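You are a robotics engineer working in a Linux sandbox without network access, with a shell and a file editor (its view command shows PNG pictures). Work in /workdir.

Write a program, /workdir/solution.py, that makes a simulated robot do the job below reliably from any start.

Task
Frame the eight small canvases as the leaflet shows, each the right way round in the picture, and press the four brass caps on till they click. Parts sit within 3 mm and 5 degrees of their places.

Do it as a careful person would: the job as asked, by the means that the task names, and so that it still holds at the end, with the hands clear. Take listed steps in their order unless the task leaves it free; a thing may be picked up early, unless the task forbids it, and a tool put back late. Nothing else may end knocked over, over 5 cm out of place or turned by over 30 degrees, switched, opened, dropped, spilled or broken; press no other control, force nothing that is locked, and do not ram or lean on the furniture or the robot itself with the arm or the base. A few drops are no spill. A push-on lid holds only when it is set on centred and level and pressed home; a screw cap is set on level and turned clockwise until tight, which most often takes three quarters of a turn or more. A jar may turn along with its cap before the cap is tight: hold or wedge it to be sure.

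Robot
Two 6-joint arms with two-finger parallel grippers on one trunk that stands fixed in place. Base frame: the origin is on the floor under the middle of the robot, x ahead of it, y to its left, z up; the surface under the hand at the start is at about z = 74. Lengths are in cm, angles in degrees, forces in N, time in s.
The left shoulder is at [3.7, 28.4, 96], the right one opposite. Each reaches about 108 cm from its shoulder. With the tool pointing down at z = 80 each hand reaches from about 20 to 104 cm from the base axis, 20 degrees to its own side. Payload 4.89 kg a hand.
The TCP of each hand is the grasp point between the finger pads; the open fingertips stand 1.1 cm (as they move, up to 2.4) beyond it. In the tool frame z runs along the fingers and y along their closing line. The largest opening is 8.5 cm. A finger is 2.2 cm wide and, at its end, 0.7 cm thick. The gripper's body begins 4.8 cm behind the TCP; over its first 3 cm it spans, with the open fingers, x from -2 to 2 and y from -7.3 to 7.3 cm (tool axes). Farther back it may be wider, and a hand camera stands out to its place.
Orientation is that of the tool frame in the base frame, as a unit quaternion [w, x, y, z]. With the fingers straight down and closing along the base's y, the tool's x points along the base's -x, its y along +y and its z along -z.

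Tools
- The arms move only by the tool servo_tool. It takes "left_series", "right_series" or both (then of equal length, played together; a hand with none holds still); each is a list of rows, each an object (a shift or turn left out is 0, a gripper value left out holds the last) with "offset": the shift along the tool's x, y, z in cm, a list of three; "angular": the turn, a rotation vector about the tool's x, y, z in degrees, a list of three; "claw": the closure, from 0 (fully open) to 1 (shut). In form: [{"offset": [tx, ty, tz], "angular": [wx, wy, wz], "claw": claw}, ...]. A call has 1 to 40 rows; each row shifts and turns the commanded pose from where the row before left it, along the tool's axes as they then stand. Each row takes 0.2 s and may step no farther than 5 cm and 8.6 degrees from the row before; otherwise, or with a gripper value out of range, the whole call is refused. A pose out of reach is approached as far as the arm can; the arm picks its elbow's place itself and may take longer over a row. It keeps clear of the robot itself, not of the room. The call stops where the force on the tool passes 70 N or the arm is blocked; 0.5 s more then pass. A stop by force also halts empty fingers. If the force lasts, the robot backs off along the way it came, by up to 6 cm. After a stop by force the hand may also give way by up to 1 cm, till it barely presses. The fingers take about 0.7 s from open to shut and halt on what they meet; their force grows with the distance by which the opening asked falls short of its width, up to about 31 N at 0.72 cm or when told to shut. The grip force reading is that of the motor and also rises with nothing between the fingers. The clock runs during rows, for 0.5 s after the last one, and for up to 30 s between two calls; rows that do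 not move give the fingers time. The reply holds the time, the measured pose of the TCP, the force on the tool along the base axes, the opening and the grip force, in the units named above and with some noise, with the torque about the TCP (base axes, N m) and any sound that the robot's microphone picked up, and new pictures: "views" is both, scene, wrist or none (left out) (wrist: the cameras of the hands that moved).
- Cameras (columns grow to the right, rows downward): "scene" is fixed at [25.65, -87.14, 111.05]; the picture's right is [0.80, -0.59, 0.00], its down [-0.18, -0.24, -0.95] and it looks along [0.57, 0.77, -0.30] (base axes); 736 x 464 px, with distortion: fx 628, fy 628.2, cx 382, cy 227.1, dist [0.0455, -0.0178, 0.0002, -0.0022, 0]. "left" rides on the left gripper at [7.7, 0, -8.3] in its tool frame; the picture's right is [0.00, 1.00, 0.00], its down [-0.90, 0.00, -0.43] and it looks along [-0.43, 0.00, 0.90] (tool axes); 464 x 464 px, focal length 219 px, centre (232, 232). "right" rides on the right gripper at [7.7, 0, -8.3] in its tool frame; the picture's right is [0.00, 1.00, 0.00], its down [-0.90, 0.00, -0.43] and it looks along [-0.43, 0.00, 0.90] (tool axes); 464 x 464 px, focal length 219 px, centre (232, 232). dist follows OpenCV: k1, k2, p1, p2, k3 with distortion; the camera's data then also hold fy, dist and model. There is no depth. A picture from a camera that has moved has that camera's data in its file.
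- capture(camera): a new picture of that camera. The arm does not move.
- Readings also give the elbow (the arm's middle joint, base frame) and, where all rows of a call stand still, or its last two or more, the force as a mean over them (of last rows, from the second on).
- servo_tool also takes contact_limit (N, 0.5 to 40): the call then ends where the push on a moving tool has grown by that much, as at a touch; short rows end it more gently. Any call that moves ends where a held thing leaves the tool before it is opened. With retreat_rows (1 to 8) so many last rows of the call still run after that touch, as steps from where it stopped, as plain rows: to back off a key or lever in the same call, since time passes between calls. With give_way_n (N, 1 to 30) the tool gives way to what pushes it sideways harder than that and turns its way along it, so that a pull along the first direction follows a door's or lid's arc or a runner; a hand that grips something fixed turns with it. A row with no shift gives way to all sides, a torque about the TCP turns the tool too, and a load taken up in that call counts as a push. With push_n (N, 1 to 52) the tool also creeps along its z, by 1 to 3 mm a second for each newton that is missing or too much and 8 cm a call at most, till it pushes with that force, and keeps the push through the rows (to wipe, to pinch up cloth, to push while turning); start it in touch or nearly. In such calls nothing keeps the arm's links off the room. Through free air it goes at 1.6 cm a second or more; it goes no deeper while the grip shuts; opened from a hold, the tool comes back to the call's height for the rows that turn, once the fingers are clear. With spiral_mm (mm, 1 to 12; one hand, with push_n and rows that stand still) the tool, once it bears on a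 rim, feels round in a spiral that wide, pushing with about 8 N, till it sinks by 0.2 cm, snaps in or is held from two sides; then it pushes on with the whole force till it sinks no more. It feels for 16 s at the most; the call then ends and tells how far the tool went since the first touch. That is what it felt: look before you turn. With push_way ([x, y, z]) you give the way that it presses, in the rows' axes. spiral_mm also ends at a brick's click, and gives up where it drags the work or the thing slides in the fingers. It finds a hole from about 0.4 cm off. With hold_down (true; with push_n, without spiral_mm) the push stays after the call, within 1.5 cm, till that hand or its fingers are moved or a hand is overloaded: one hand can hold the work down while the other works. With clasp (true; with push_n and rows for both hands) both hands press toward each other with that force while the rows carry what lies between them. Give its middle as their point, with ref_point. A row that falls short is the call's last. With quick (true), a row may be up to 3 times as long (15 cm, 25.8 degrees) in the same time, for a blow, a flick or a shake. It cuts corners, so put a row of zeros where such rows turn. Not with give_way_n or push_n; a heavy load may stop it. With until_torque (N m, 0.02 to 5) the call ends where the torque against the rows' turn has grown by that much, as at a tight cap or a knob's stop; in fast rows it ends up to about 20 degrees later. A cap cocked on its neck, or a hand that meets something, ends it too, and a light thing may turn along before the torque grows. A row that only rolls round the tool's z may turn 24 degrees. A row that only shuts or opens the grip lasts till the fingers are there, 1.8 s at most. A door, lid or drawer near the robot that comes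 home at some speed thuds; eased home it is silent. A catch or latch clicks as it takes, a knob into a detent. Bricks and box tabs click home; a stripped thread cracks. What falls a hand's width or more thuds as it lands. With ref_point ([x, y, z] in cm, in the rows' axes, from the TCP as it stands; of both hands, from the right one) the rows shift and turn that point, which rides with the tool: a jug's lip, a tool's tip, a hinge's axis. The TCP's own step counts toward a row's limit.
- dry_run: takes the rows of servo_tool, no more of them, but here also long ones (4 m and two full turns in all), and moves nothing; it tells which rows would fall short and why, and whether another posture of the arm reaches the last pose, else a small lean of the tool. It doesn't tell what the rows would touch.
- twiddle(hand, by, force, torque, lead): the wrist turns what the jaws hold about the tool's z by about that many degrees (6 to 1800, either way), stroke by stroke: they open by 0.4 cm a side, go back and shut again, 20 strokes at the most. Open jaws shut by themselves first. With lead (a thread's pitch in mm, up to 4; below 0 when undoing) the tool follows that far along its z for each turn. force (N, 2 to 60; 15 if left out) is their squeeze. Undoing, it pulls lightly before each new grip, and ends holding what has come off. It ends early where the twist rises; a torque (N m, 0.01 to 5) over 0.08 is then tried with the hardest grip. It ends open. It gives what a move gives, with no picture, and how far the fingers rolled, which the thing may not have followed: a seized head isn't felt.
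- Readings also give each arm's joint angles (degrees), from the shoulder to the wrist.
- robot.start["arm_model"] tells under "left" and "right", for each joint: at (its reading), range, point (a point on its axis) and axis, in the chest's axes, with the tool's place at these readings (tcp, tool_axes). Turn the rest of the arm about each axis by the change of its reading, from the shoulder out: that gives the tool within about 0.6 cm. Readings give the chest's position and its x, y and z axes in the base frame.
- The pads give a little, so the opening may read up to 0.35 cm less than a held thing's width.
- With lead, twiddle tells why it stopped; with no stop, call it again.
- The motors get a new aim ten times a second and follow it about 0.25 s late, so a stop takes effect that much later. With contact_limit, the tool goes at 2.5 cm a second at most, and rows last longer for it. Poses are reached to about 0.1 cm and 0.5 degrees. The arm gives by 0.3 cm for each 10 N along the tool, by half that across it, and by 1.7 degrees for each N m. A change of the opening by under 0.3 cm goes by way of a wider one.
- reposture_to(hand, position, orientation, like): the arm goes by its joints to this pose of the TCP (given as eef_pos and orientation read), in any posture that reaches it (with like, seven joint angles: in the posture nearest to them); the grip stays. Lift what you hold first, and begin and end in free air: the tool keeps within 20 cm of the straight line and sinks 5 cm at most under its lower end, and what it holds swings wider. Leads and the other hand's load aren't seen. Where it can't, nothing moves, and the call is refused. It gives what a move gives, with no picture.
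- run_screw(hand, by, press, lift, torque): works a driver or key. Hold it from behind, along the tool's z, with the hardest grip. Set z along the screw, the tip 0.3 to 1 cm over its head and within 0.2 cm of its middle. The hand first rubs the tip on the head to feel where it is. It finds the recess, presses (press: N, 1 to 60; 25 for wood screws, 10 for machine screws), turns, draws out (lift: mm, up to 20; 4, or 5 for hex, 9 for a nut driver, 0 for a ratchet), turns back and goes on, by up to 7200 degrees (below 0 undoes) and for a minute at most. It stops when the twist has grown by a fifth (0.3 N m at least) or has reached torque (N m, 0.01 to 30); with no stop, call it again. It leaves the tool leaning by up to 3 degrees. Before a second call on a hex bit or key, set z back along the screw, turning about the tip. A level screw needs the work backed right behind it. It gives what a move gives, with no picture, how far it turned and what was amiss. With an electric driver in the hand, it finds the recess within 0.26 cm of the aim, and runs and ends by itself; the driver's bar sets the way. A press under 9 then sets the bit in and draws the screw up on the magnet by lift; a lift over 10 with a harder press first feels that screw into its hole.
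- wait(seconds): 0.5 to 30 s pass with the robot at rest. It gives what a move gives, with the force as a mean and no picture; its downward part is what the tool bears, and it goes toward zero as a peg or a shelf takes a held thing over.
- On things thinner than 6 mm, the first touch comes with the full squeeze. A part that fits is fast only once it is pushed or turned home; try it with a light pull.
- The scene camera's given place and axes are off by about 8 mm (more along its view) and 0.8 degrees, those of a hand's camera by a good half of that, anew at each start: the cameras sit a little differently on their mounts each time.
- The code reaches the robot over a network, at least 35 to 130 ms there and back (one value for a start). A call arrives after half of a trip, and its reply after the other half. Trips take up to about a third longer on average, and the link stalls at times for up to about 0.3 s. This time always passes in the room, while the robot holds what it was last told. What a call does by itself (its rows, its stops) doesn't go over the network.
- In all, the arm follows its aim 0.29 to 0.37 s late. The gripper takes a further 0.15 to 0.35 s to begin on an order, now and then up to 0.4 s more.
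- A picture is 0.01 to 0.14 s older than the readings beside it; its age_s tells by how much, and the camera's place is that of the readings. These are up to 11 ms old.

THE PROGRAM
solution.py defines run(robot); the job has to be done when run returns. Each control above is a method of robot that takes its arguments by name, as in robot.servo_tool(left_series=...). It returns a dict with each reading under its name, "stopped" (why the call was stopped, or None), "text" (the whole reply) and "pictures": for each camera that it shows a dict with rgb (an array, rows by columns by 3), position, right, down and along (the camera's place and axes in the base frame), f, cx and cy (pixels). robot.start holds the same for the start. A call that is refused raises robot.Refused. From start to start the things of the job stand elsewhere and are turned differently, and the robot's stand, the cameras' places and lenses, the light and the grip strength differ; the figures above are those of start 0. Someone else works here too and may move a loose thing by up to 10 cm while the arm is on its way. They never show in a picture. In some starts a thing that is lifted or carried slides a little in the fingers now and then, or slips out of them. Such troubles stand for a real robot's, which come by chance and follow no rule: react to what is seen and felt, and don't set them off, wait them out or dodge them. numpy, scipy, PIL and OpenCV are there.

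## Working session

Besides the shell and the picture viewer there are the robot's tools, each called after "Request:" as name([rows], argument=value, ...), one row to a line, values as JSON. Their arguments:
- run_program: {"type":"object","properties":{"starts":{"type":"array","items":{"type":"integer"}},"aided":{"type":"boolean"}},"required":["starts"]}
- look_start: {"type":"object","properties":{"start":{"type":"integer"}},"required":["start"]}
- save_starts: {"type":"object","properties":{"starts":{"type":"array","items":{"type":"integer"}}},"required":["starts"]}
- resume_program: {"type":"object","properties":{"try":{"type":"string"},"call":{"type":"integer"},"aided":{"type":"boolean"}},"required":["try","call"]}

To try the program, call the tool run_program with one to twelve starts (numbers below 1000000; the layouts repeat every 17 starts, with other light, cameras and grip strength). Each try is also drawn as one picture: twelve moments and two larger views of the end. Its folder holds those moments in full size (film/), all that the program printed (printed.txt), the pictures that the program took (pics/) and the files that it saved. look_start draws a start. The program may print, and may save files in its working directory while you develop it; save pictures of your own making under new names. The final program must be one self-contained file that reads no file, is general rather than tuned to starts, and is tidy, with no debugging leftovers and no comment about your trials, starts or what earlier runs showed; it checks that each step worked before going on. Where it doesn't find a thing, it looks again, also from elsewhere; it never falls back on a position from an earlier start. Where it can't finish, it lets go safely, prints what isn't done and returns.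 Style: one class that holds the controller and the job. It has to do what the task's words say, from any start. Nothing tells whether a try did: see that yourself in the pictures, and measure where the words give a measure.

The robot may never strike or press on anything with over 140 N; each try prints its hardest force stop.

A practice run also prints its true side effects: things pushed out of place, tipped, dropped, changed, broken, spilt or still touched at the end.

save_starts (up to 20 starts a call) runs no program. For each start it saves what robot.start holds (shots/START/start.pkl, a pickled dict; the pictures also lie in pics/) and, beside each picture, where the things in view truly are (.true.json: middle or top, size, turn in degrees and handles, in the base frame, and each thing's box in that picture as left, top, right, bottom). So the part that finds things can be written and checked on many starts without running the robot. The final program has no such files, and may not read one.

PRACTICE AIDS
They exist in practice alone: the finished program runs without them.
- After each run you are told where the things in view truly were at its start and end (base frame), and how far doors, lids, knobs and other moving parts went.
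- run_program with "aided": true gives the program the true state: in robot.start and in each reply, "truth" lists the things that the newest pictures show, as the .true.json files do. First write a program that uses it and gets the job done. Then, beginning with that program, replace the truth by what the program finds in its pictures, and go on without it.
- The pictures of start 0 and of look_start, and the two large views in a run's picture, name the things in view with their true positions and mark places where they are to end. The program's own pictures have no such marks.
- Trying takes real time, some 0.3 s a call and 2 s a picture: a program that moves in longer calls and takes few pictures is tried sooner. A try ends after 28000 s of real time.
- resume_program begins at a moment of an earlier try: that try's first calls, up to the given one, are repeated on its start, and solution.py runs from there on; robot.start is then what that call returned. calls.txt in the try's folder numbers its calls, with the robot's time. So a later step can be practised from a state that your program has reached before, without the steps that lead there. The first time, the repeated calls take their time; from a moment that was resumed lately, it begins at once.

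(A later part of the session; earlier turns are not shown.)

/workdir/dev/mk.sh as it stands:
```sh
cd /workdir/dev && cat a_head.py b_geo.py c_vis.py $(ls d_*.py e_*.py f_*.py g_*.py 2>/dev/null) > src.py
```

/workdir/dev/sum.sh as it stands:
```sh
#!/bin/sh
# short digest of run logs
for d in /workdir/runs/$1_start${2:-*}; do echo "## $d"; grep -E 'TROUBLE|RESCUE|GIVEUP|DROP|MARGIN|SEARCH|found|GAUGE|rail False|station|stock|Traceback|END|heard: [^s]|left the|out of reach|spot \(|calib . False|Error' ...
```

```bash
cd /workdir; awk '$1>=640 && $1<=1075' runs/026_start28/log.txt | grep -v -E 'rank|=====' | sed 's/ err \[[^]]*\]//; s/ t0.0//g; s/ 74.00//g' | cut -c1-190 | awk '$1<700 || ($1>757 && $1<830) || $1>956' | head -90
```

```text
 641 #261     fit  long rail v97 r0 sup 1.00 n 180 d [.09 -.02 0 0 0 .03]
 641 #261     fit brush long rail v97 r0 sup 0.00 n 0 d [0 0 0 0 0 0]
 643 #262     fit brush long rail v98 r0 sup 0.00 n 0 d [0 0 0 0 0 0]
 648 #265   servo  F [-.43 -.23 .03] T [-.02 -.04 -.03] gap 2.02
 649 #266     fit  long rail v99 r0 sup 1.00 n 108 d [.02 -.01 -.02 0 .54 .07]
 655 #269     fit  long rail v100 r0 sup 0.85 n 109 d [.01 0 -.03 0 .35 -.08]
 655 #269     fit  long rail v100 r0 sup 0.85 n 108 d [.02 0 .02 0 .45 -.07]
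 655 #269     fit  board v100 r0 sup 1.00 n 32 d [.11 0 0 0 0 -.04]
 655 #269     fit brush board v100 r0 sup 0.89 n 116 d [.14 -.07 0 0 0 .39]
 665 #277   servo c5 left 1.93 F [-.40 .70 -.20] T [0 .01 .07] gap 2.02 TOUCH
 665 #277   rail False 3.32:0.05/-0.9 3.30:0.15/1.4 3.23:-0.07/1.2 2.77:-0.01/-0.6 2.76:-0.01/-1.0
 679 #287   servo c5 left 0.60 F [-.30 .60 -.30] T [-.15 -.02 0] gap 2.02 TOUCH
 680 #288   rail True 3.45:0.07/-0.9 3.30:0.09/-0.6 3.15:0.06/-1.0 2.90:0.03/-1.4 2.85:0.04/-0.8
 680 #288 let go (-0.00 10.61 1.11 y-179.94 t0.2)
 685 #291 released long rail (86.43 3.00 75.11 y92.20 t0.2) TRUE [86.4, 2.9] z75.1 y92.0 t0 board (75.83 2.60 y-87.86)
 685 #291     fit brush board v102 r0 sup 0.83 n 118 d [.01 -.07 0 0 0 .37]
 685 #291     fit  long rail v102 r0 sup 0.74 n 171 d [-.05 -.03 0 0 0 .11]
 685 #291 plan short rail (78.04 -45.56 y160.56) right (0, 0, 0) place (14.45 0.00 1.06 y90.00) spot None 0.2s
 690 #292     fit brush short rail v103 r0 sup 0.00 n 0 d [0 0 0 0 0 0]
 692 #293     fit brush short rail v104 r0 sup 0.00 n 0 d [0 0 0 0 0 0]
 696 #296   servo  F [.11 -.11 -.08] T [.03 .07 .01] gap 2.01
 697 #297     fit  short rail v105 r0 sup 1.00 n 103 d [-.01 .02 0 0 -.57 -.07]
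 758 #324     fit  board v112 r0 sup 1.00 n 112 d [-.10 .03 0 0 0 -.05]
 758 #324     fit brush board v112 r0 sup 0.91 n 100 d [-.01 -.09 0 0 0 .26]
 758 #324 found short rail roll 0 (77.89 -21.02 y-0.08) TRUE [77.9, -21.0] z74.0 y0.0 t0
 758 #324 plan short rail (77.89 -21.02 y-0.08) right (0, 0, 0) place (14.45 0.00 1.06 y90.00) spot None 0.3s
 764 #325     fit brush short rail v114 r0 sup 0.00 n 0 d [0 0 0 0 0 0]
 766 #326     fit brush short rail v115 r0 sup 0.00 n 0 d [0 0 0 0 0 0]
 770 #329   servo  F [-.15 -.14 -.05] T [.01 -.04 -.03] gap 2.01
 772 #330     fit  short rail v116 r0 sup 1.00 n 103 d [.02 -.02 -.02 0 .62 -.07]
 776 #333     fit  short rail v117 r0 sup 0.83 n 105 d [-.02 0 -.12 0 .81 -.04]
 776 #333     fit  board v117 r0 sup 0.93 n 65 d [.08 -.11 0 0 0 .01]
 776 #333     fit brush board v117 r0 sup 0.88 n 96 d [.15 .02 0 0 0 -.14]
 790 #345   rail False 2.35:-0.00/-0.6 2.14:0.00/-0.4 2.07:0.18/1.3 2.05:0.23/4.8
 793 #347     fit  short rail v118 r0 sup 0.83 n 103 d [0 0 -.02 0 .23 -.02]
 793 #347     fit  short rail v118 r0 sup 0.83 n 105 d [-.02 0 -.10 0 .68 -.02]
 793 #347     fit brush board v118 r0 sup 0.86 n 98 d [.05 .14 0 0 0 -.11]
 799 #352   rail False 2.40:0.26/2.7
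 802 #354     fit  short rail v119 r0 sup 0.83 n 103 d [0 0 -.01 0 .17 -.01]
 802 #354     fit  short rail v119 r0 sup 0.83 n 105 d [-.02 0 -.08 0 .52 -.02]
 802 #354     fit brush board v119 r0 sup 0.88 n 98 d [.08 .16 0 0 0 -.21]
 808 #359   rail False 2.29:0.02/-0.7 2.13:0.13/1.2 2.08:0.20/2.1
 811 #361     fit  short rail v120 r0 sup 0.86 n 105 d [-.01 0 -.07 0 .36 0]
 811 #361     fit brush board v120 r0 sup 0.90 n 96 d [.07 .14 0 0 0 -.30]
 816 #366   rail False 2.36:0.01/-0.8 2.11:0.04/-1.1 2.04:0.20/2.8
 820 #368     fit  short rail v121 r0 sup 0.83 n 103 d [0 0 -.01 0 .04 0]
 820 #368     fit  short rail v121 r0 sup 0.83 n 105 d [-.02 0 -.07 0 .29 -.01]
 820 #368     fit brush board v121 r0 sup 0.88 n 96 d [.06 .16 0 0 0 -.19]
 826 #373   rail False 2.26:0.01/-0.3 2.11:0.06/0.1 2.05:0.24/2.8
 827 #374 TROUBLE RuntimeError('it would not go home')
 962 #428     fit brush short rail v141 r0 sup 0.00 n 0 d [0 0 0 0 0 0]
 964 #429     fit brush short rail v142 r0 sup 0.00 n 0 d [0 0 0 0 0 0]
 969 #432   servo  F [.08 .21 .09] T [-.01 -.05 .03] gap 1.99
 970 #433     fit  short rail v143 r0 sup 1.00 n 103 d [-.03 -.01 -.01 0 .70 -.17]
 975 #436     fit  short rail v144 r0 sup 0.79 n 100 d [0 0 -.01 0 0 0]
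 975 #436     fit  short rail v144 r0 sup 0.82 n 105 d [-.03 0 -.16 0 .81 -.03]
 975 #436     fit  board v144 r0 sup 0.92 n 63 d [.17 -.15 0 0 0 -.26]
 975 #436     fit brush board v144 r0 sup 0.81 n 96 d [.24 -.11 0 0 0 .14]
1004 #463   rail False 2.30:0.00/-0.6 2.18:0.02/-0.8 1.90:-0.00/-0.7 1.87:-0.00/-1.7 1.80:-0.05/0.5 1.34:-0.02/0.3 1.24:-0.20/2.2 1.27:-0.12/0.1 1.20:-0.18/2.3 1.18:-0.22/4.6 1.39:-0.03/0.7 
1007 #465     fit  short rail v145 r0 sup 0.82 n 101 d [.01 -.01 -.01 0 -.29 -.18]
1007 #465     fit  short rail v145 r0 sup 0.86 n 103 d [-.02 -.01 -.15 0 .45 -.19]
1007 #465     fit  board v145 r0 sup 0.26 n 62 d [.13 -.09 0 0 0 -.18]
1007 #465     fit brush board v145 r0 sup 0.85 n 98 d [.22 -.18 0 0 0 -.28]
1007 #465     fit  board v145 r0 sup 0.83 n 63 d [-.04 -.07 0 0 0 -.38]
1030 #485   servo c5 left 0.59 F [.20 .30 .20] T [-.02 .05 0] gap 1.99 TOUCH
1030 #485   rail True 2.15:-0.00/-0.8 2.16:-0.01/-1.1 2.08:-0.17/0.9 1.85:-0.07/-0.4 1.60:0.00/-0.4 1.30:-0.04/-1.3 1.20:-0.06/0.8 0.98:0.06/0.8 0.86:0.10/1.7 0.71:0.03/1.2
1030 #485 let go (14.52 0.01 1.14 y89.82)
1035 #488 released short rail (75.85 -12.15 75.14 y1.27) TRUE [75.8, -12.1] z75.1 y1.0 t0 board (75.47 2.37 y-88.55)
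1035 #488 plan short rail (77.84 -35.86 y150.14) right (0, 6, 0) place (-14.45 0.00 1.06 y90.00) spot None 0.2s
1038 #489     fit brush short rail v147 r0 sup 0.00 n 0 d [0 0 0 0 0 0]
1040 #490     fit brush short rail v148 r0 sup 0.00 n 0 d [0 0 0 0 0 0]
1045 #493   servo  F [.15 -.19 .30] T [.01 .04 -.01] gap 1.98
1046 #494     fit  short rail v149 r0 sup 1.00 n 105 d [-.02 .01 0 0 -.48 -.12]
1053 #497     fit  short rail v150 r0 sup 1.00 n 105 d [0 .01 -.02 0 -.47 .01]
1053 #497     fit  short rail v150 r0 sup 1.00 n 108 d [.01 .01 -.06 0 -.70 0]
1053 #497     fit brush board v150 r0 sup 0.94 n 100 d [.05 .12 0 0 0 .14]
1070 #511   servo c5 left 0.60 F [3.40 -1.40 .20] T [.01 .09 .01] gap 1.98 TOUCH
1070 #511   rail True 2.37:0.04/-0.9 2.17:0.03/-1.0 2.10:0.19/1.2 1.76:-0.01/0.4 1.73:-0.05/0.0 1.31:-0.01/2.0 1.16:-0.02/0.5 1.06:0.00/0.6 0.88:-0.01/1.1 0.69:-0.12/-0.1
1070 #511 let go (-14.46 0.03 1.15 y-90.15)
1075 #514 released short rail (75.15 16.82 75.15 y-178.84) TRUE [75.1, 16.8] z75.1 y1.0 t0 board (75.45 2.36 y-88.69)
1075 #514     fit brush board v151 r0 sup 0.90 n 108 d [.09 .06 0 0 0 .27]
1075 #514 plan cap (83.30 -27.80 y-0.11) right (0, 0, 0) place (14.45 -10.55 3.39 y0.00) spot None 1.5s
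```

```bash
cd /workdir/dev; : > exp.py; sh mk.sh; awk 'length>120{print FILENAME": "FNR": "length}' src.py; wc -l src.py
```

```text
src.py: 1016: 122
1702 src.py
```

Request:
run_program(starts=[32,33,34,35,36,37,38,39,40,41], aided=true)

```text
start 32: the program ran to its end; ended at 673 s after 334 calls; force stops 0; side effects: none; picture: runs/027_start32/film.png
truly, at the start (base frame, cm): backing board middle [81.0, -5.0, 76.2], turned -90.0 degrees; blue mini canvas middle [83.8, 48.2, 74.8], turned 173.0 degrees; yellow mini canvas middle [71.7, 17.1, 74.8], turned 116.0 degrees; orange mini canvas middle [94.4, 30.1, 74.8], turned -154.0 degrees; purple mini canvas middle [85.8, 21.1, 74.8], turned 84.0 degrees; teal mini canvas middle [98.9, 7.5, 74.8], turned 37.0 degrees; green mini canvas middle [71.6, 42.3, 74.8], turned 131.0 degrees; brown mini canvas middle [70.9, 25.6, 74.8], turned 98.0 degrees; red mini canvas middle [81.8, 30.7, 74.8], turned -91.0 degrees; long frame rail middle [88.2, -24.8, 75.2], turned 3.0 degrees; long frame rail middle [79.5, -32.0, 75.2], turned 8.0 degrees; short frame rail middle [75.1, -38.7, 75.2], turned -5.0 degrees; short frame rail middle [75.7, -44.4, 75.2], turned 6.0 degrees; corner cap middle [96.5, -41.8, 74.8], turned 29.0 degrees; corner cap middle [90.0, -52.6, 74.8], turned 142.0 degrees; corner cap middle [102.7, -33.8, 74.8], turned 122.0 degrees
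truly, at the end (base frame, cm): backing board middle [77.2, -5.6, 76.2], turned -90.0 degrees; blue mini canvas middle [81.7, 4.0, 75.9], turned -90.0 degrees; yellow mini canvas middle [81.7, -2.5, 75.9], turned -90.0 degrees; orange mini canvas middle [81.6, -8.9, 75.9], turned -90.0 degrees; purple mini canvas middle [81.7, -15.3, 75.9], turned -90.0 degrees; teal mini canvas middle [72.8, 4.0, 75.9], turned -90.0 degrees; green mini canvas middle [72.8, -2.5, 75.9], turned -90.0 degrees; brown mini canvas middle [72.8, -8.9, 75.9], turned -90.0 degrees; red mini canvas middle [72.7, -15.3, 75.9], turned -90.0 degrees; long frame rail middle [87.8, -5.6, 76.3], turned 90.0 degrees; long frame rail middle [66.6, -5.6, 76.3], turned 90.0 degrees; short frame rail middle [77.4, 8.9, 76.3], turned 0.0 degrees; short frame rail middle [77.1, -20.2, 76.3], turned 0.0 degrees; corner cap middle [66.6, -20.1, 78.4], turned 172.0 degrees; corner cap middle [87.7, -20.1, 78.4], turned 134.0 degrees; corner cap middle [87.8, 8.8, 78.4], turned 147.0 degrees
yellow: it slipped out of the fingers
The picture is framed and all four caps clicked.

start 33: the program ran to its end; ended at 893 s after 436 calls; force stops 0; side effects: none; picture: runs/027_start33/film.png
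truly, at the start (base frame, cm): backing board middle [80.5, 1.7, 76.2], turned -168.0 degrees; blue mini canvas middle [96.3, 50.3, 74.8], turned 57.0 degrees; yellow mini canvas middle [66.3, 23.0, 74.8], turned -4.0 degrees; orange mini canvas middle [96.2, 37.1, 74.8], turned 101.0 degrees; purple mini canvas middle [76.7, 25.9, 74.8], turned 64.0 degrees; teal mini canvas middle [92.8, 26.4, 74.8], turned -155.0 degrees; green mini canvas middle [81.0, 45.2, 74.8], turned 70.0 degrees; brown mini canvas middle [70.2, 41.7, 74.8], turned -61.0 degrees; red mini canvas middle [82.0, 34.9, 74.8], turned -85.0 degrees; long frame rail middle [83.9, -18.2, 75.2], turned -179.0 degrees; long frame rail middle [82.0, -22.5, 75.2], turned -1.0 degrees; short frame rail middle [76.6, -27.0, 75.2], turned 2.0 degrees; short frame rail middle [81.6, -45.5, 75.2], turned -54.0 degrees; corner cap middle [96.2, -30.5, 74.8], turned -97.0 degrees; corner cap middle [94.3, -46.2, 74.8], turned -66.0 degrees; corner cap middle [101.3, -26.1, 74.8], turned -119.0 degrees
truly, at the end (base frame, cm): backing board middle [79.2, -15.0, 76.2], turned -178.0 degrees; blue mini canvas middle [89.0, -19.1, 75.9], turned -178.0 degrees; yellow mini canvas middle [82.5, -19.3, 75.9], turned -178.0 degrees; orange mini canvas middle [76.0, -19.5, 75.9], turned -178.0 degrees; purple mini canvas middle [69.6, -19.7, 75.9], turned -179.0 degrees; teal mini canvas middle [88.6, -10.2, 75.9], turned -178.0 degrees; green mini canvas middle [82.3, -10.4, 75.9], turned -178.0 degrees; brown mini canvas middle [75.9, -10.7, 75.9], turned -179.0 degrees; red mini canvas middle [69.5, -10.8, 75.9], turned -179.0 degrees; long frame rail middle [78.9, -4.4, 76.3], turned -178.0 degrees; long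 frame rail middle [79.5, -25.6, 76.3], turned 1.0 degrees; short frame rail middle [64.7, -15.3, 76.3], turned 91.0 degrees; short frame rail middle [93.7, -14.6, 76.3], turned 92.0 degrees; corner cap middle [64.4, -4.9, 78.4], turned -82.0 degrees; corner cap middle [65.0, -26.0, 78.4], turned -50.0 degrees; corner cap middle [93.9, -25.2, 78.4], turned -18.0 degrees
cap: it slipped out of the fingers
cap: it slipped out of the fingers
cap: it slipped out of the fingers
cap: it slipped out of the fingers
cap: the fingers did not close on it
The picture is framed and all four caps clicked.

start 34: the program ran to its end; ended at 886 s after 433 calls; force stops 0; side effects: none; picture: runs/027_start34/film.png
truly, at the start (base frame, cm): backing board middle [81.3, -1.7, 76.2], turned -88.0 degrees; blue mini canvas middle [76.7, 50.5, 74.8], turned -102.0 degrees; yellow mini canvas middle [70.0, 21.1, 74.8], turned -154.0 degrees; orange mini canvas middle [92.0, 33.7, 74.8], turned 83.0 degrees; purple mini canvas middle [82.1, 18.7, 74.8], turned 86.0 degrees; teal mini canvas middle [93.6, 23.0, 74.8], turned -74.0 degrees; green mini canvas middle [66.3, 50.7, 74.8], turned -116.0 degrees; brown mini canvas middle [77.9, 41.0, 74.8], turned -63.0 degrees; red mini canvas middle [81.2, 30.7, 74.8], turned -99.0 degrees; long frame rail middle [82.0, -22.1, 75.2], turned 2.0 degrees; long frame rail middle [80.8, -28.0, 75.2], turned -1.0 degrees; short frame rail middle [77.5, -35.0, 75.2], turned -5.0 degrees; short frame rail middle [73.4, -46.7, 75.2], turned -141.0 degrees; corner cap middle [92.7, -31.9, 74.8], turned -74.0 degrees; corner cap middle [88.1, -42.2, 74.8], turned -53.0 degrees; corner cap middle [109.0, -34.3, 74.8],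 turned 73.0 degrees
truly, at the end (base frame, cm): backing board middle [80.6, -3.6, 76.2], turned -91.0 degrees; blue mini canvas middle [85.3, 6.0, 75.9], turned -91.0 degrees; yellow mini canvas middle [85.1, -0.4, 75.9], turned -91.0 degrees; orange mini canvas middle [85.0, -6.9, 75.9], turned -92.0 degrees; purple mini canvas middle [84.8, -13.3, 75.9], turned -91.0 degrees; teal mini canvas middle [76.4, 6.1, 75.9], turned -92.0 degrees; green mini canvas middle [76.3, -0.3, 75.9], turned -91.0 degrees; brown mini canvas middle [76.0, -6.7, 75.9], turned -91.0 degrees; red mini canvas middle [76.0, -13.0, 75.9], turned -91.0 degrees; long frame rail middle [70.0, -3.3, 76.3], turned 89.0 degrees; long frame rail middle [91.2, -3.8, 76.3], turned 89.0 degrees; short frame rail middle [80.2, -18.1, 76.3], turned -1.0 degrees; short frame rail middle [80.9, 11.0, 76.3], turned 179.0 degrees; corner cap middle [91.5, 10.6, 78.4], turned -38.0 degrees; corner cap middle [69.7, -17.8, 78.4], turned -40.0 degrees; corner cap middle [90.8, -18.3, 78.4], turned 133.0 degrees
purple: it would not go home
The picture is framed and all four caps clicked.

start 35: the program ran to its end; ended at 730 s after 378 calls; force stops 0; side effects: none; picture: runs/027_start35/film.png
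truly, at the start (base frame, cm): backing board middle [84.2, -4.0, 76.2], turned -154.0 degrees; blue mini canvas middle [80.8, 34.4, 74.8], turned -95.0 degrees; yellow mini canvas middle [69.5, 17.5, 74.8], turned 87.0 degrees; orange mini canvas middle [92.7, 35.4, 74.8], turned -88.0 degrees; purple mini canvas middle [79.5, 18.5, 74.8], turned 78.0 degrees; teal mini canvas middle [94.3, 20.7, 74.8], turned -89.0 degrees; green mini canvas middle [78.6, 47.6, 74.8], turned -159.0 degrees; brown mini canvas middle [66.8, 27.1, 74.8], turned 49.0 degrees; red mini canvas middle [84.1, 26.9, 74.8], turned -97.0 degrees; long frame rail middle [86.4, -24.6, 75.2], turned -1.0 degrees; long frame rail middle [87.5, -29.7, 75.2], turned -3.0 degrees; short frame rail middle [76.7, -37.7, 75.2], turned 2.0 degrees; short frame rail middle [77.2, -51.5, 75.2], turned -47.0 degrees; corner cap middle [95.2, -35.1, 74.8], turned -80.0 degrees; corner cap middle [90.2, -44.4, 74.8], turned 52.0 degrees; corner cap middle [94.6, -39.5, 74.8], turned -7.0 degrees
truly, at the end (base frame, cm): backing board middle [79.8, -18.2, 76.2], turned 177.0 degrees; blue mini canvas middle [89.2, -23.2, 75.9], turned 177.0 degrees; yellow mini canvas middle [82.8, -22.8, 75.9], turned 177.0 degrees; orange mini canvas middle [76.3, -22.4, 75.9], turned 177.0 degrees; purple mini canvas middle [69.9, -22.1, 75.9], turned 177.0 degrees; teal mini canvas middle [89.6, -14.3, 75.9], turned 177.0 degrees; green mini canvas middle [83.2, -14.0, 75.9], turned 178.0 degrees; brown mini canvas middle [76.9, -13.5, 75.9], turned 177.0 degrees; red mini canvas middle [70.5, -13.2, 75.9], turned 177.0 degrees; long frame rail middle [79.2, -28.7, 76.3], turned -3.0 degrees; long frame rail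 middle [80.5, -7.6, 76.3], turned -3.0 degrees; short frame rail middle [94.3, -19.1, 76.3], turned 87.0 degrees; short frame rail middle [65.3, -17.3, 76.3], turned 86.0 degrees; corner cap middle [66.0, -6.9, 78.4], turned -53.0 degrees; corner cap middle [93.6, -29.6, 78.4], turned 65.0 degrees; corner cap middle [64.7, -27.9, 78.4], turned -4.0 degrees
The picture is framed and all four caps clicked.

start 36: the program ran to its end; ended at 644 s after 314 calls; force stops 0; side effects: none; picture: runs/027_start36/film.png
truly, at the start (base frame, cm): backing board middle [78.6, 3.0, 76.2], turned -13.0 degrees; blue mini canvas middle [79.0, 45.0, 74.8], turned 116.0 degrees; yellow mini canvas middle [70.3, 26.3, 74.8], turned 106.0 degrees; orange mini canvas middle [95.3, 36.6, 74.8], turned -178.0 degrees; purple mini canvas middle [81.2, 24.8, 74.8], turned 75.0 degrees; teal mini canvas middle [95.9, 24.2, 74.8], turned -116.0 degrees; green mini canvas middle [68.8, 52.3, 74.8], turned 28.0 degrees; brown mini canvas middle [68.4, 38.0, 74.8], turned -48.0 degrees; red mini canvas middle [86.0, 33.7, 74.8], turned -82.0 degrees; long frame rail middle [80.2, -16.8, 75.2], turned -9.0 degrees; long frame rail middle [79.5, -25.8, 75.2], turned -10.0 degrees; short frame rail middle [75.0, -33.5, 75.2], turned 0.0 degrees; short frame rail middle [72.3, -49.6, 75.2], turned -48.0 degrees; corner cap middle [86.6, -42.0, 74.8], turned -160.0 degrees; corner cap middle [84.1, -48.5, 74.8], turned 70.0 degrees; corner cap middle [92.3, -40.2, 74.8], turned 115.0 degrees
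truly, at the end (base frame, cm): backing board middle [79.0, 2.9, 76.2], turned -12.0 degrees; blue mini canvas middle [70.6, 9.4, 75.9], turned -13.0 degrees; yellow mini canvas middle [76.9, 8.0, 75.9], turned -12.0 degrees; orange mini canvas middle [83.1, 6.6, 75.9], turned -12.0 degrees; purple mini canvas middle [89.4, 5.2, 75.9], turned -12.0 degrees; teal mini canvas middle [68.6, 0.7, 75.9], turned -13.0 degrees; green mini canvas middle [75.0, -0.7, 75.9], turned -12.0 degrees; brown mini canvas middle [81.2, -2.2, 75.9], turned -13.0 degrees; red mini canvas middle [87.4, -3.6, 75.9], turned -13.0 degrees; long frame rail middle [76.6, -7.4, 76.3], turned -12.0 degrees; long frame rail middle [81.3, 13.3, 76.3], turned -12.0 degrees; short frame rail middle [64.8, 6.0, 76.3], turned 78.0 degrees; short frame rail middle [93.1, -0.3, 76.3], turned 78.0 degrees; corner cap middle [62.6, -4.3, 78.4], turned -123.0 degrees; corner cap middle [67.2, 16.3, 78.4], turned 117.0 degrees; corner cap middle [95.4, 10.1, 78.4], turned 65.0 degrees
The picture is framed and all four caps clicked.

start 37: the program ran to its end; ended at 733 s after 377 calls; force stops 0; side effects: none; picture: runs/027_start37/film.png
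truly, at the start (base frame, cm): backing board middle [83.0, 14.6, 76.2], turned -92.0 degrees; blue mini canvas middle [91.6, 60.9, 74.8], turned -75.0 degrees; yellow mini canvas middle [65.0, 41.4, 74.8], turned -155.0 degrees; orange mini canvas middle [91.6, 49.4, 74.8], turned -60.0 degrees; purple mini canvas middle [77.1, 37.4, 74.8], turned 88.0 degrees; teal mini canvas middle [95.3, 38.9, 74.8], turned 116.0 degrees; green mini canvas middle [71.5, 66.2, 74.8], turned -36.0 degrees; brown mini canvas middle [68.9, 54.1, 74.8], turned 85.0 degrees; red mini canvas middle [79.9, 44.5, 74.8], turned -85.0 degrees; long frame rail middle [86.6, -6.8, 75.2], turned 3.0 degrees; long frame rail middle [79.7, -14.2, 75.2], turned -1.0 degrees; short frame rail middle [76.5, -18.5, 75.2], turned 1.0 degrees; short frame rail middle [73.4, -25.9, 75.2], turned 3.0 degrees; corner cap middle [92.7, -19.1, 74.8], turned -88.0 degrees; corner cap middle [90.8, -23.9, 74.8], turned -109.0 degrees; corner cap middle [105.9, -19.3, 74.8], turned -104.0 degrees
truly, at the end (base frame, cm): backing board middle [76.0, 12.4, 76.2], turned -87.0 degrees; blue mini canvas middle [79.9, 22.3, 75.9], turned -87.0 degrees; yellow mini canvas middle [80.3, 15.8, 75.9], turned -87.0 degrees; orange mini canvas middle [80.6, 9.5, 75.9], turned -87.0 degrees; purple mini canvas middle [81.0, 3.0, 75.9], turned -87.0 degrees; teal mini canvas middle [71.0, 21.7, 75.9], turned -86.0 degrees; green mini canvas middle [71.4, 15.3, 75.9], turned -87.0 degrees; brown mini canvas middle [71.8, 8.9, 75.9], turned -87.0 degrees; red mini canvas middle [72.1, 2.6, 75.9], turned -87.0 degrees; long frame rail middle [65.4, 11.8, 76.3], turned 93.0 degrees; long frame rail middle [86.6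, 13.0, 76.3], turned -87.0 degrees; short frame rail middle [76.8, -2.1, 76.3], turned 3.0 degrees; short frame rail middle [75.2, 26.8, 76.3], turned 3.0 degrees; corner cap middle [66.3, -2.6, 78.4], turned -90.0 degrees; corner cap middle [87.4, -1.4, 78.4], turned -47.0 degrees; corner cap middle [85.7, 27.4, 78.4], turned -107.0 degrees
blue: it slipped out of the fingers
The picture is framed and all four caps clicked.

start 38: the program ran to its end; ended at 752 s after 388 calls; force stops 0; side effects: none; picture: runs/027_start38/film.png
truly, at the start (base frame, cm): backing board middle [80.9, 4.6, 76.2], turned -22.0 degrees; blue mini canvas middle [81.8, 50.5, 74.8], turned 166.0 degrees; yellow mini canvas middle [70.4, 29.1, 74.8], turned 99.0 degrees; orange mini canvas middle [93.9, 38.5, 74.8], turned -38.0 degrees; purple mini canvas middle [81.3, 27.5, 74.8], turned 75.0 degrees; teal mini canvas middle [91.7, 26.2, 74.8], turned -80.0 degrees; green mini canvas middle [68.8, 52.4, 74.8], turned 101.0 degrees; brown mini canvas middle [69.0, 42.9, 74.8], turned -27.0 degrees; red mini canvas middle [81.4, 38.4, 74.8], turned -68.0 degrees; long frame rail middle [79.5, -16.6, 75.2], turned 6.0 degrees; long frame rail middle [82.9, -22.7, 75.2], turned 1.0 degrees; short frame rail middle [77.6, -28.4, 75.2], turned -3.0 degrees; short frame rail middle [88.4, -43.7, 75.2], turned -173.0 degrees; corner cap middle [97.9, -17.7, 74.8], turned -50.0 degrees; corner cap middle [81.8, -37.2, 74.8], turned 62.0 degrees; corner cap middle [102.0, -28.6, 74.8], turned 111.0 degrees
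truly, at the end (base frame, cm): backing board middle [79.5, -12.0, 76.2], turned 1.0 degrees; blue mini canvas middle [70.0, -7.6, 75.9], turned 1.0 degrees; yellow mini canvas middle [76.2, -7.5, 75.9], turned 1.0 degrees; orange mini canvas middle [82.7, -7.4, 75.9], turned 1.0 degrees; purple mini canvas middle [89.1, -7.4, 75.9], turned 1.0 degrees; teal mini canvas middle [70.0, -16.5, 75.9], turned 1.0 degrees; green mini canvas middle [76.5, -16.4, 75.9], turned 1.0 degrees; brown mini canvas middle [82.8, -16.3, 75.9], turned 1.0 degrees; red mini canvas middle [89.3, -16.2, 75.9], turned 1.0 degrees; long frame rail middle [79.7, -22.5, 76.3], turned 1.0 degrees; long frame rail middle [79.5, -1.4, 76.3], turned 1.0 degrees; short frame rail middle [94.1, -11.7, 76.3], turned 91.0 degrees; short frame rail middle [65.1, -12.1, 76.3], turned -89.0 degrees; corner cap middle [65.0, -1.6, 78.4], turned -33.0 degrees; corner cap middle [65.2, -22.7, 78.4], turned 74.0 degrees; corner cap middle [93.9, -1.2, 78.4], turned 128.0 degrees
The picture is framed and all four caps clicked.

start 39: the program ran to its end; ended at 718 s after 378 calls; force stops 0; side effects: none; picture: runs/027_start39/film.png
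truly, at the start (base frame, cm): backing board middle [84.5, -4.5, 76.2], turned -17.0 degrees; blue mini canvas middle [80.1, 51.5, 74.8], turned 46.0 degrees; yellow mini canvas middle [65.3, 21.8, 74.8], turned -99.0 degrees; orange mini canvas middle [90.8, 44.1, 74.8], turned 65.0 degrees; purple mini canvas middle [75.4, 18.0, 74.8], turned -92.0 degrees; teal mini canvas middle [99.0, 17.0, 74.8], turned -116.0 degrees; green mini canvas middle [68.4, 49.7, 74.8], turned 87.0 degrees; brown mini canvas middle [68.3, 31.8, 74.8], turned 73.0 degrees; red mini canvas middle [88.1, 25.5, 74.8], turned 17.0 degrees; long frame rail middle [84.6, -52.6, 75.2], turned -174.0 degrees; long frame rail middle [83.9, -26.7, 75.2], turned -5.0 degrees; short frame rail middle [81.7, -33.7, 75.2], turned -6.0 degrees; short frame rail middle [76.1, -43.6, 75.2], turned -1.0 degrees; corner cap middle [96.1, -38.9, 74.8], turned -122.0 degrees; corner cap middle [97.4, -34.6, 74.8], turned -68.0 degrees; corner cap middle [104.8, -32.7, 74.8], turned 104.0 degrees
truly, at the end (base frame, cm): backing board middle [79.8, -10.1, 76.2], turned -5.0 degrees; blue mini canvas middle [70.5, -4.9, 75.9], turned -5.0 degrees; yellow mini canvas middle [77.1, -5.5, 75.9], turned -5.0 degrees; orange mini canvas middle [83.4, -5.9, 75.9], turned -5.0 degrees; purple mini canvas middle [89.8, -6.4, 75.9], turned -5.0 degrees; teal mini canvas middle [69.9, -13.8, 75.9], turned -5.0 degrees; green mini canvas middle [76.3, -14.2, 75.9], turned -5.0 degrees; brown mini canvas middle [82.7, -14.9, 75.9], turned -5.0 degrees; red mini canvas middle [89.1, -15.3, 75.9], turned -5.0 degrees; long frame rail middle [78.9, -20.7, 76.3], turned 175.0 degrees; long frame rail middle [80.7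, 0.4, 76.3], turned -5.0 degrees; short frame rail middle [94.3, -11.3, 76.3], turned 85.0 degrees; short frame rail middle [65.3, -8.9, 76.3], turned 85.0 degrees; corner cap middle [66.3, 1.6, 78.4], turned -92.0 degrees; corner cap middle [64.5, -19.4, 78.4], turned -19.0 degrees; corner cap middle [93.4, -21.8, 78.4], turned 110.0 degrees
short rail: it slipped out of the fingers
The picture is framed and all four caps clicked.

start 40: the program ran to its end; ended at 989 s after 377 calls; force stops 0; side effects: frame board on the floor; blue canvas on the floor; yellow canvas on the floor; orange canvas on the floor; purple canvas on the floor; teal canvas on the floor; picture: runs/027_start40/film.png
truly, at the start (base frame, cm): backing board middle [78.3, 0.6, 76.2], turned 93.0 degrees; blue mini canvas middle [92.9, 49.5, 74.8], turned 44.0 degrees; yellow mini canvas middle [69.0, 24.4, 74.8], turned 94.0 degrees; orange mini canvas middle [94.6, 31.6, 74.8], turned 132.0 degrees; purple mini canvas middle [79.5, 23.7, 74.8], turned 86.0 degrees; teal mini canvas middle [93.5, 22.2, 74.8], turned -82.0 degrees; green mini canvas middle [69.6, 47.0, 74.8], turned -140.0 degrees; brown mini canvas middle [73.4, 36.6, 74.8], turned 97.0 degrees; red mini canvas middle [82.3, 34.7, 74.8], turned -171.0 degrees; long frame rail middle [80.3, -21.0, 75.2], turned -2.0 degrees; long frame rail middle [85.8, -27.9, 75.2], turned 2.0 degrees; short frame rail middle [74.8, -33.0, 75.2], turned -2.0 degrees; short frame rail middle [78.4, -49.1, 75.2], turned 5.0 degrees; corner cap middle [85.6, -39.3, 74.8], turned -66.0 degrees; corner cap middle [101.6, -41.8, 74.8], turned -122.0 degrees; corner cap middle [89.4, -32.8, 74.8], turned -111.0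 degrees
truly, at the end (base frame, cm): backing board middle [53.3, -18.6, 2.2], turned 48.0 degrees; blue mini canvas middle [56.7, -9.7, 0.8], turned -133.0 degrees; yellow mini canvas middle [51.5, -14.5, 0.8], turned -142.0 degrees; orange mini canvas middle [47.3, -18.1, 0.8], turned -142.0 degrees; purple mini canvas middle [43.1, -22.2, 0.8], turned -133.0 degrees; teal mini canvas middle [62.8, -14.3, 1.6], turned -132.0 degrees; green mini canvas middle [58.4, -19.7, 0.8], turned -137.0 degrees; brown mini canvas middle [55.6, -24.3, 0.8], turned -137.0 degrees; red mini canvas middle [51.5, -29.2, 0.8], turned -132.0 degrees; long frame rail middle [61.1, -25.7, 1.2], turned 48.0 degrees; long frame rail middle [89.9, -15.0, 75.2], turned 60.0 degrees; short frame rail middle [89.4, -6.7, 75.0], turned 70.0 degrees; short frame rail middle [78.4, -49.1, 75.2], turned 5.0 degrees; corner cap middle [85.6, -39.3, 74.8], turned -66.0 degrees; corner cap middle [101.6, -41.8, 74.8], turned -122.0 degrees; corner cap middle [89.4, -32.8, 74.8], turned -111.0 degrees
purple: it slipped out of the fingers
long rail: it would not go home
long rail: it is nowhere to be seen
long rail: the fingers met something
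long rail: the fingers met something
long rail: the fingers met something
Not fitted: long rail, short rail, short rail, cap, cap, cap, cap

start 41: the program ran to its end; ended at 834 s after 392 calls; force stops 0; side effects: none; picture: runs/027_start41/film.png
truly, at the start (base frame, cm): backing board middle [82.5, 12.1, 76.2], turned 174.0 degrees; blue mini canvas middle [83.7, 56.3, 74.8], turned 78.0 degrees; yellow mini canvas middle [66.7, 30.3, 74.8], turned 86.0 degrees; orange mini canvas middle [102.1, 41.9, 74.8], turned -116.0 degrees; purple mini canvas middle [81.2, 30.3, 74.8], turned 91.0 degrees; teal mini canvas middle [90.7, 31.5, 74.8], turned -89.0 degrees; green mini canvas middle [69.8, 49.9, 74.8], turned -96.0 degrees; brown mini canvas middle [69.7, 40.0, 74.8], turned 107.0 degrees; red mini canvas middle [81.2, 44.8, 74.8], turned 122.0 degrees; long frame rail middle [83.2, -12.1, 75.2], turned 1.0 degrees; long frame rail middle [80.0, -17.3, 75.2], turned 4.0 degrees; short frame rail middle [80.3, -23.6, 75.2], turned 2.0 degrees; short frame rail middle [79.1, -39.0, 75.2], turned -98.0 degrees; corner cap middle [99.3, -23.9, 74.8], turned -106.0 degrees; corner cap middle [93.1, -38.0, 74.8], turned 131.0 degrees; corner cap middle [94.6, -30.2, 74.8], turned -153.0 degrees
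truly, at the end (base frame, cm): backing board middle [80.0, -7.1, 76.2], turned -179.0 degrees; blue mini canvas middle [70.3, -2.7, 75.9], turned 1.0 degrees; yellow mini canvas middle [76.7, -2.6, 75.9], turned 0.0 degrees; orange mini canvas middle [83.1, -2.5, 75.9], turned 1.0 degrees; purple mini canvas middle [89.5, -2.4, 75.9], turned 1.0 degrees; teal mini canvas middle [70.4, -11.7, 75.9], turned 1.0 degrees; green mini canvas middle [76.8, -11.6, 75.9], turned 1.0 degrees; brown mini canvas middle [83.2, -11.4, 75.9], turned 1.0 degrees; red mini canvas middle [89.7, -11.3, 75.9], turned 1.0 degrees; long frame rail middle [80.1, -17.6, 76.3], turned 1.0 degrees; long frame rail middle [79.7, 3.5, 76.3], turned 1.0 degrees; short frame rail middle [94.5, -6.8, 76.3], turned 91.0 degrees; short frame rail middle [65.5, -7.3, 76.3], turned -89.0 degrees; corner cap middle [94.6, -17.4, 78.4], turned -105.0 degrees; corner cap middle [65.4, 3.2, 78.4], turned 162.0 degrees; corner cap middle [65.7, -17.9, 78.4], turned -144.0 degrees
blue: it slipped out of the fingers
short rail: it slipped out of the fingers
The picture is framed and all four caps clicked.
```

```bash
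cd /workdir; sh dev/sum.sh 027 40 150 | head -50
```

```text
## /workdir/runs/027_start40
  72 #27 stock; standing 341 missing ['short rail']
  72 #27 station (78.33 0.56 y-86.59) -> (76.33 -1.44 y-90.59)
 119 #34 station (76.37 -1.28 y-89.91) -> (76.37 -1.28 y-89.91)
 139 #41   servo raised it slipped out of the fingers stopped in row 22 (left hand): the held thing left the tool; the commanded pose is now the measu
 139 #41   servo left 0.24 F [-.70 -.50 .30] T [-.02 0 -.03] gap 0.0 stopped in row 22 (left hand): the held thing left the tool; 
 139 #41 TROUBLE RuntimeError('it slipped out of the fingers')
 142 #43 SEARCH purple (80.91 -10.85 y-89.77) TRUE [81.1, -8.7] z76.0 y-81.0 t0
 152 #46 found purple roll 0 (81.13 -8.70 76.03 y-80.99 t0.3) TRUE [81.1, -8.7] z76.0 y-81.0 t0
 208 #71   GAUGE [0 .03 -.31 -.37 0 0] (80.90 -4.63 76.55 y-90.02 t0.4) TRUE [80.9, -4.6] z76.6 y-90.0 t0
 422 #176   GAUGE [-.05 .02 .11 0 0 -.03] (80.30 -21.11 74.11 y178.15) TRUE [80.3, -21.1] z74.0 y-2.0 t0
 466 #201 SEARCH board (76.33 -2.08 y-89.72) TRUE [70.2, 7.8] z73.7 y109.0 t1
 474 #205 found board roll 0 (70.36 7.74 y-71.05) TRUE [70.2, 7.8] z73.7 y109.0 t1
 516 #213   rail False 3.50:-0.29/2.6
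 528 #223   rail False 3.49:-0.25/2.3
 543 #235   rail False 3.55:-0.05/-0.5 3.41:-0.31/1.8
 557 #247   rail False 3.53:-0.16/0.8 3.37:-0.32/1.0
 564 #253   rail False 3.48:-0.13/-0.3 3.43:-0.27/1.0
 565 #254 TROUBLE RuntimeError('it would not go home')
 580 #262 SEARCH long rail (84.00 -6.00 y-150.00) TRUE [85.8, -27.9] z74.0 y2.0 t0
 585 #265 found long rail roll 180 (90.55 -1.43 74.73 y33.87 t4.6) TRUE [85.8, -27.9] z74.0 y2.0 t0
 617 #266 RESCUE long rail right cost -10.0 (90.55 -1.43 74.73 y33.87 t4.6) TRUE [85.8, -27.9] z74.0 y2.0 t0
 628 #272   GAUGE [0 -.07 .13 0 0 -.34] (90.09 -3.01 75.64 y59.42) TRUE [85.8, -27.9] z74.0 y2.0 t0
 635 #277 SEARCH long rail (90.00 -3.00 y60.00) TRUE [85.8, -27.9] z74.0 y2.0 t0
 709 #295 found long rail roll 0 (85.80 -27.95 y1.64) TRUE [85.8, -27.9] z74.0 y2.0 t0
 725 #301   GAUGE [.02 -.02 .16 0 0 -.03] (85.88 -27.90 74.16 y1.41) TRUE [85.8, -27.9] z74.0 y1.0 t0
 731 #303   servo left 0.02 F [-.80 .10 -1.40] T [-.04 -.03 .03] gap 2.01 heard: thud, thud, thud, thud
 732 #304   GAUGE [-.04 -.04 -.18 0 1.98 -.37] (78.24 15.31 78.89 y118.82 t1.8) TRUE [78.2, 15.3] z78.1 y119.0 t2
 732 #304 SEARCH board (66.00 8.50 y-60.56) TRUE [53.3, -18.6] z0.0 y48.0 t180
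 894 #341 TROUBLE RuntimeError('it is nowhere to be seen')
 914 #344   GAUGE [-.02 -.02 -.14 0 1.62 .10] (89.97 -14.90 75.40 y59.99 t1.6) TRUE [89.9, -14.9] z74.1 y60.0 t3
 921 #349 SEARCH long rail (90.00 -15.00 y60.00) TRUE [89.9, -15.0] z74.0 y60.0 t0
 927 #352 found long rail roll 0 (89.89 -15.05 y60.23) TRUE [89.9, -15.0] z74.0 y60.0 t0
 940 #356 TROUBLE RuntimeError('the fingers met something')
 942 #358 SEARCH long rail (89.93 -15.06 y60.14) TRUE [89.9, -15.0] z74.0 y60.0 t0
 949 #361 found long rail roll 0 (89.88 -15.05 y60.25) TRUE [89.9, -15.0] z74.0 y60.0 t0
 961 #365 TROUBLE RuntimeError('the fingers met something')
 964 #367 SEARCH long rail (89.91 -15.04 y60.16) TRUE [89.9, -15.0] z74.0 y60.0 t0
 970 #370 found long rail roll 0 (89.89 -15.05 y60.26) TRUE [89.9, -15.0] z74.0 y60.0 t0
 983 #374 TROUBLE RuntimeError('the fingers met something')
 989 #377 END real 1733s cpu 392s
```

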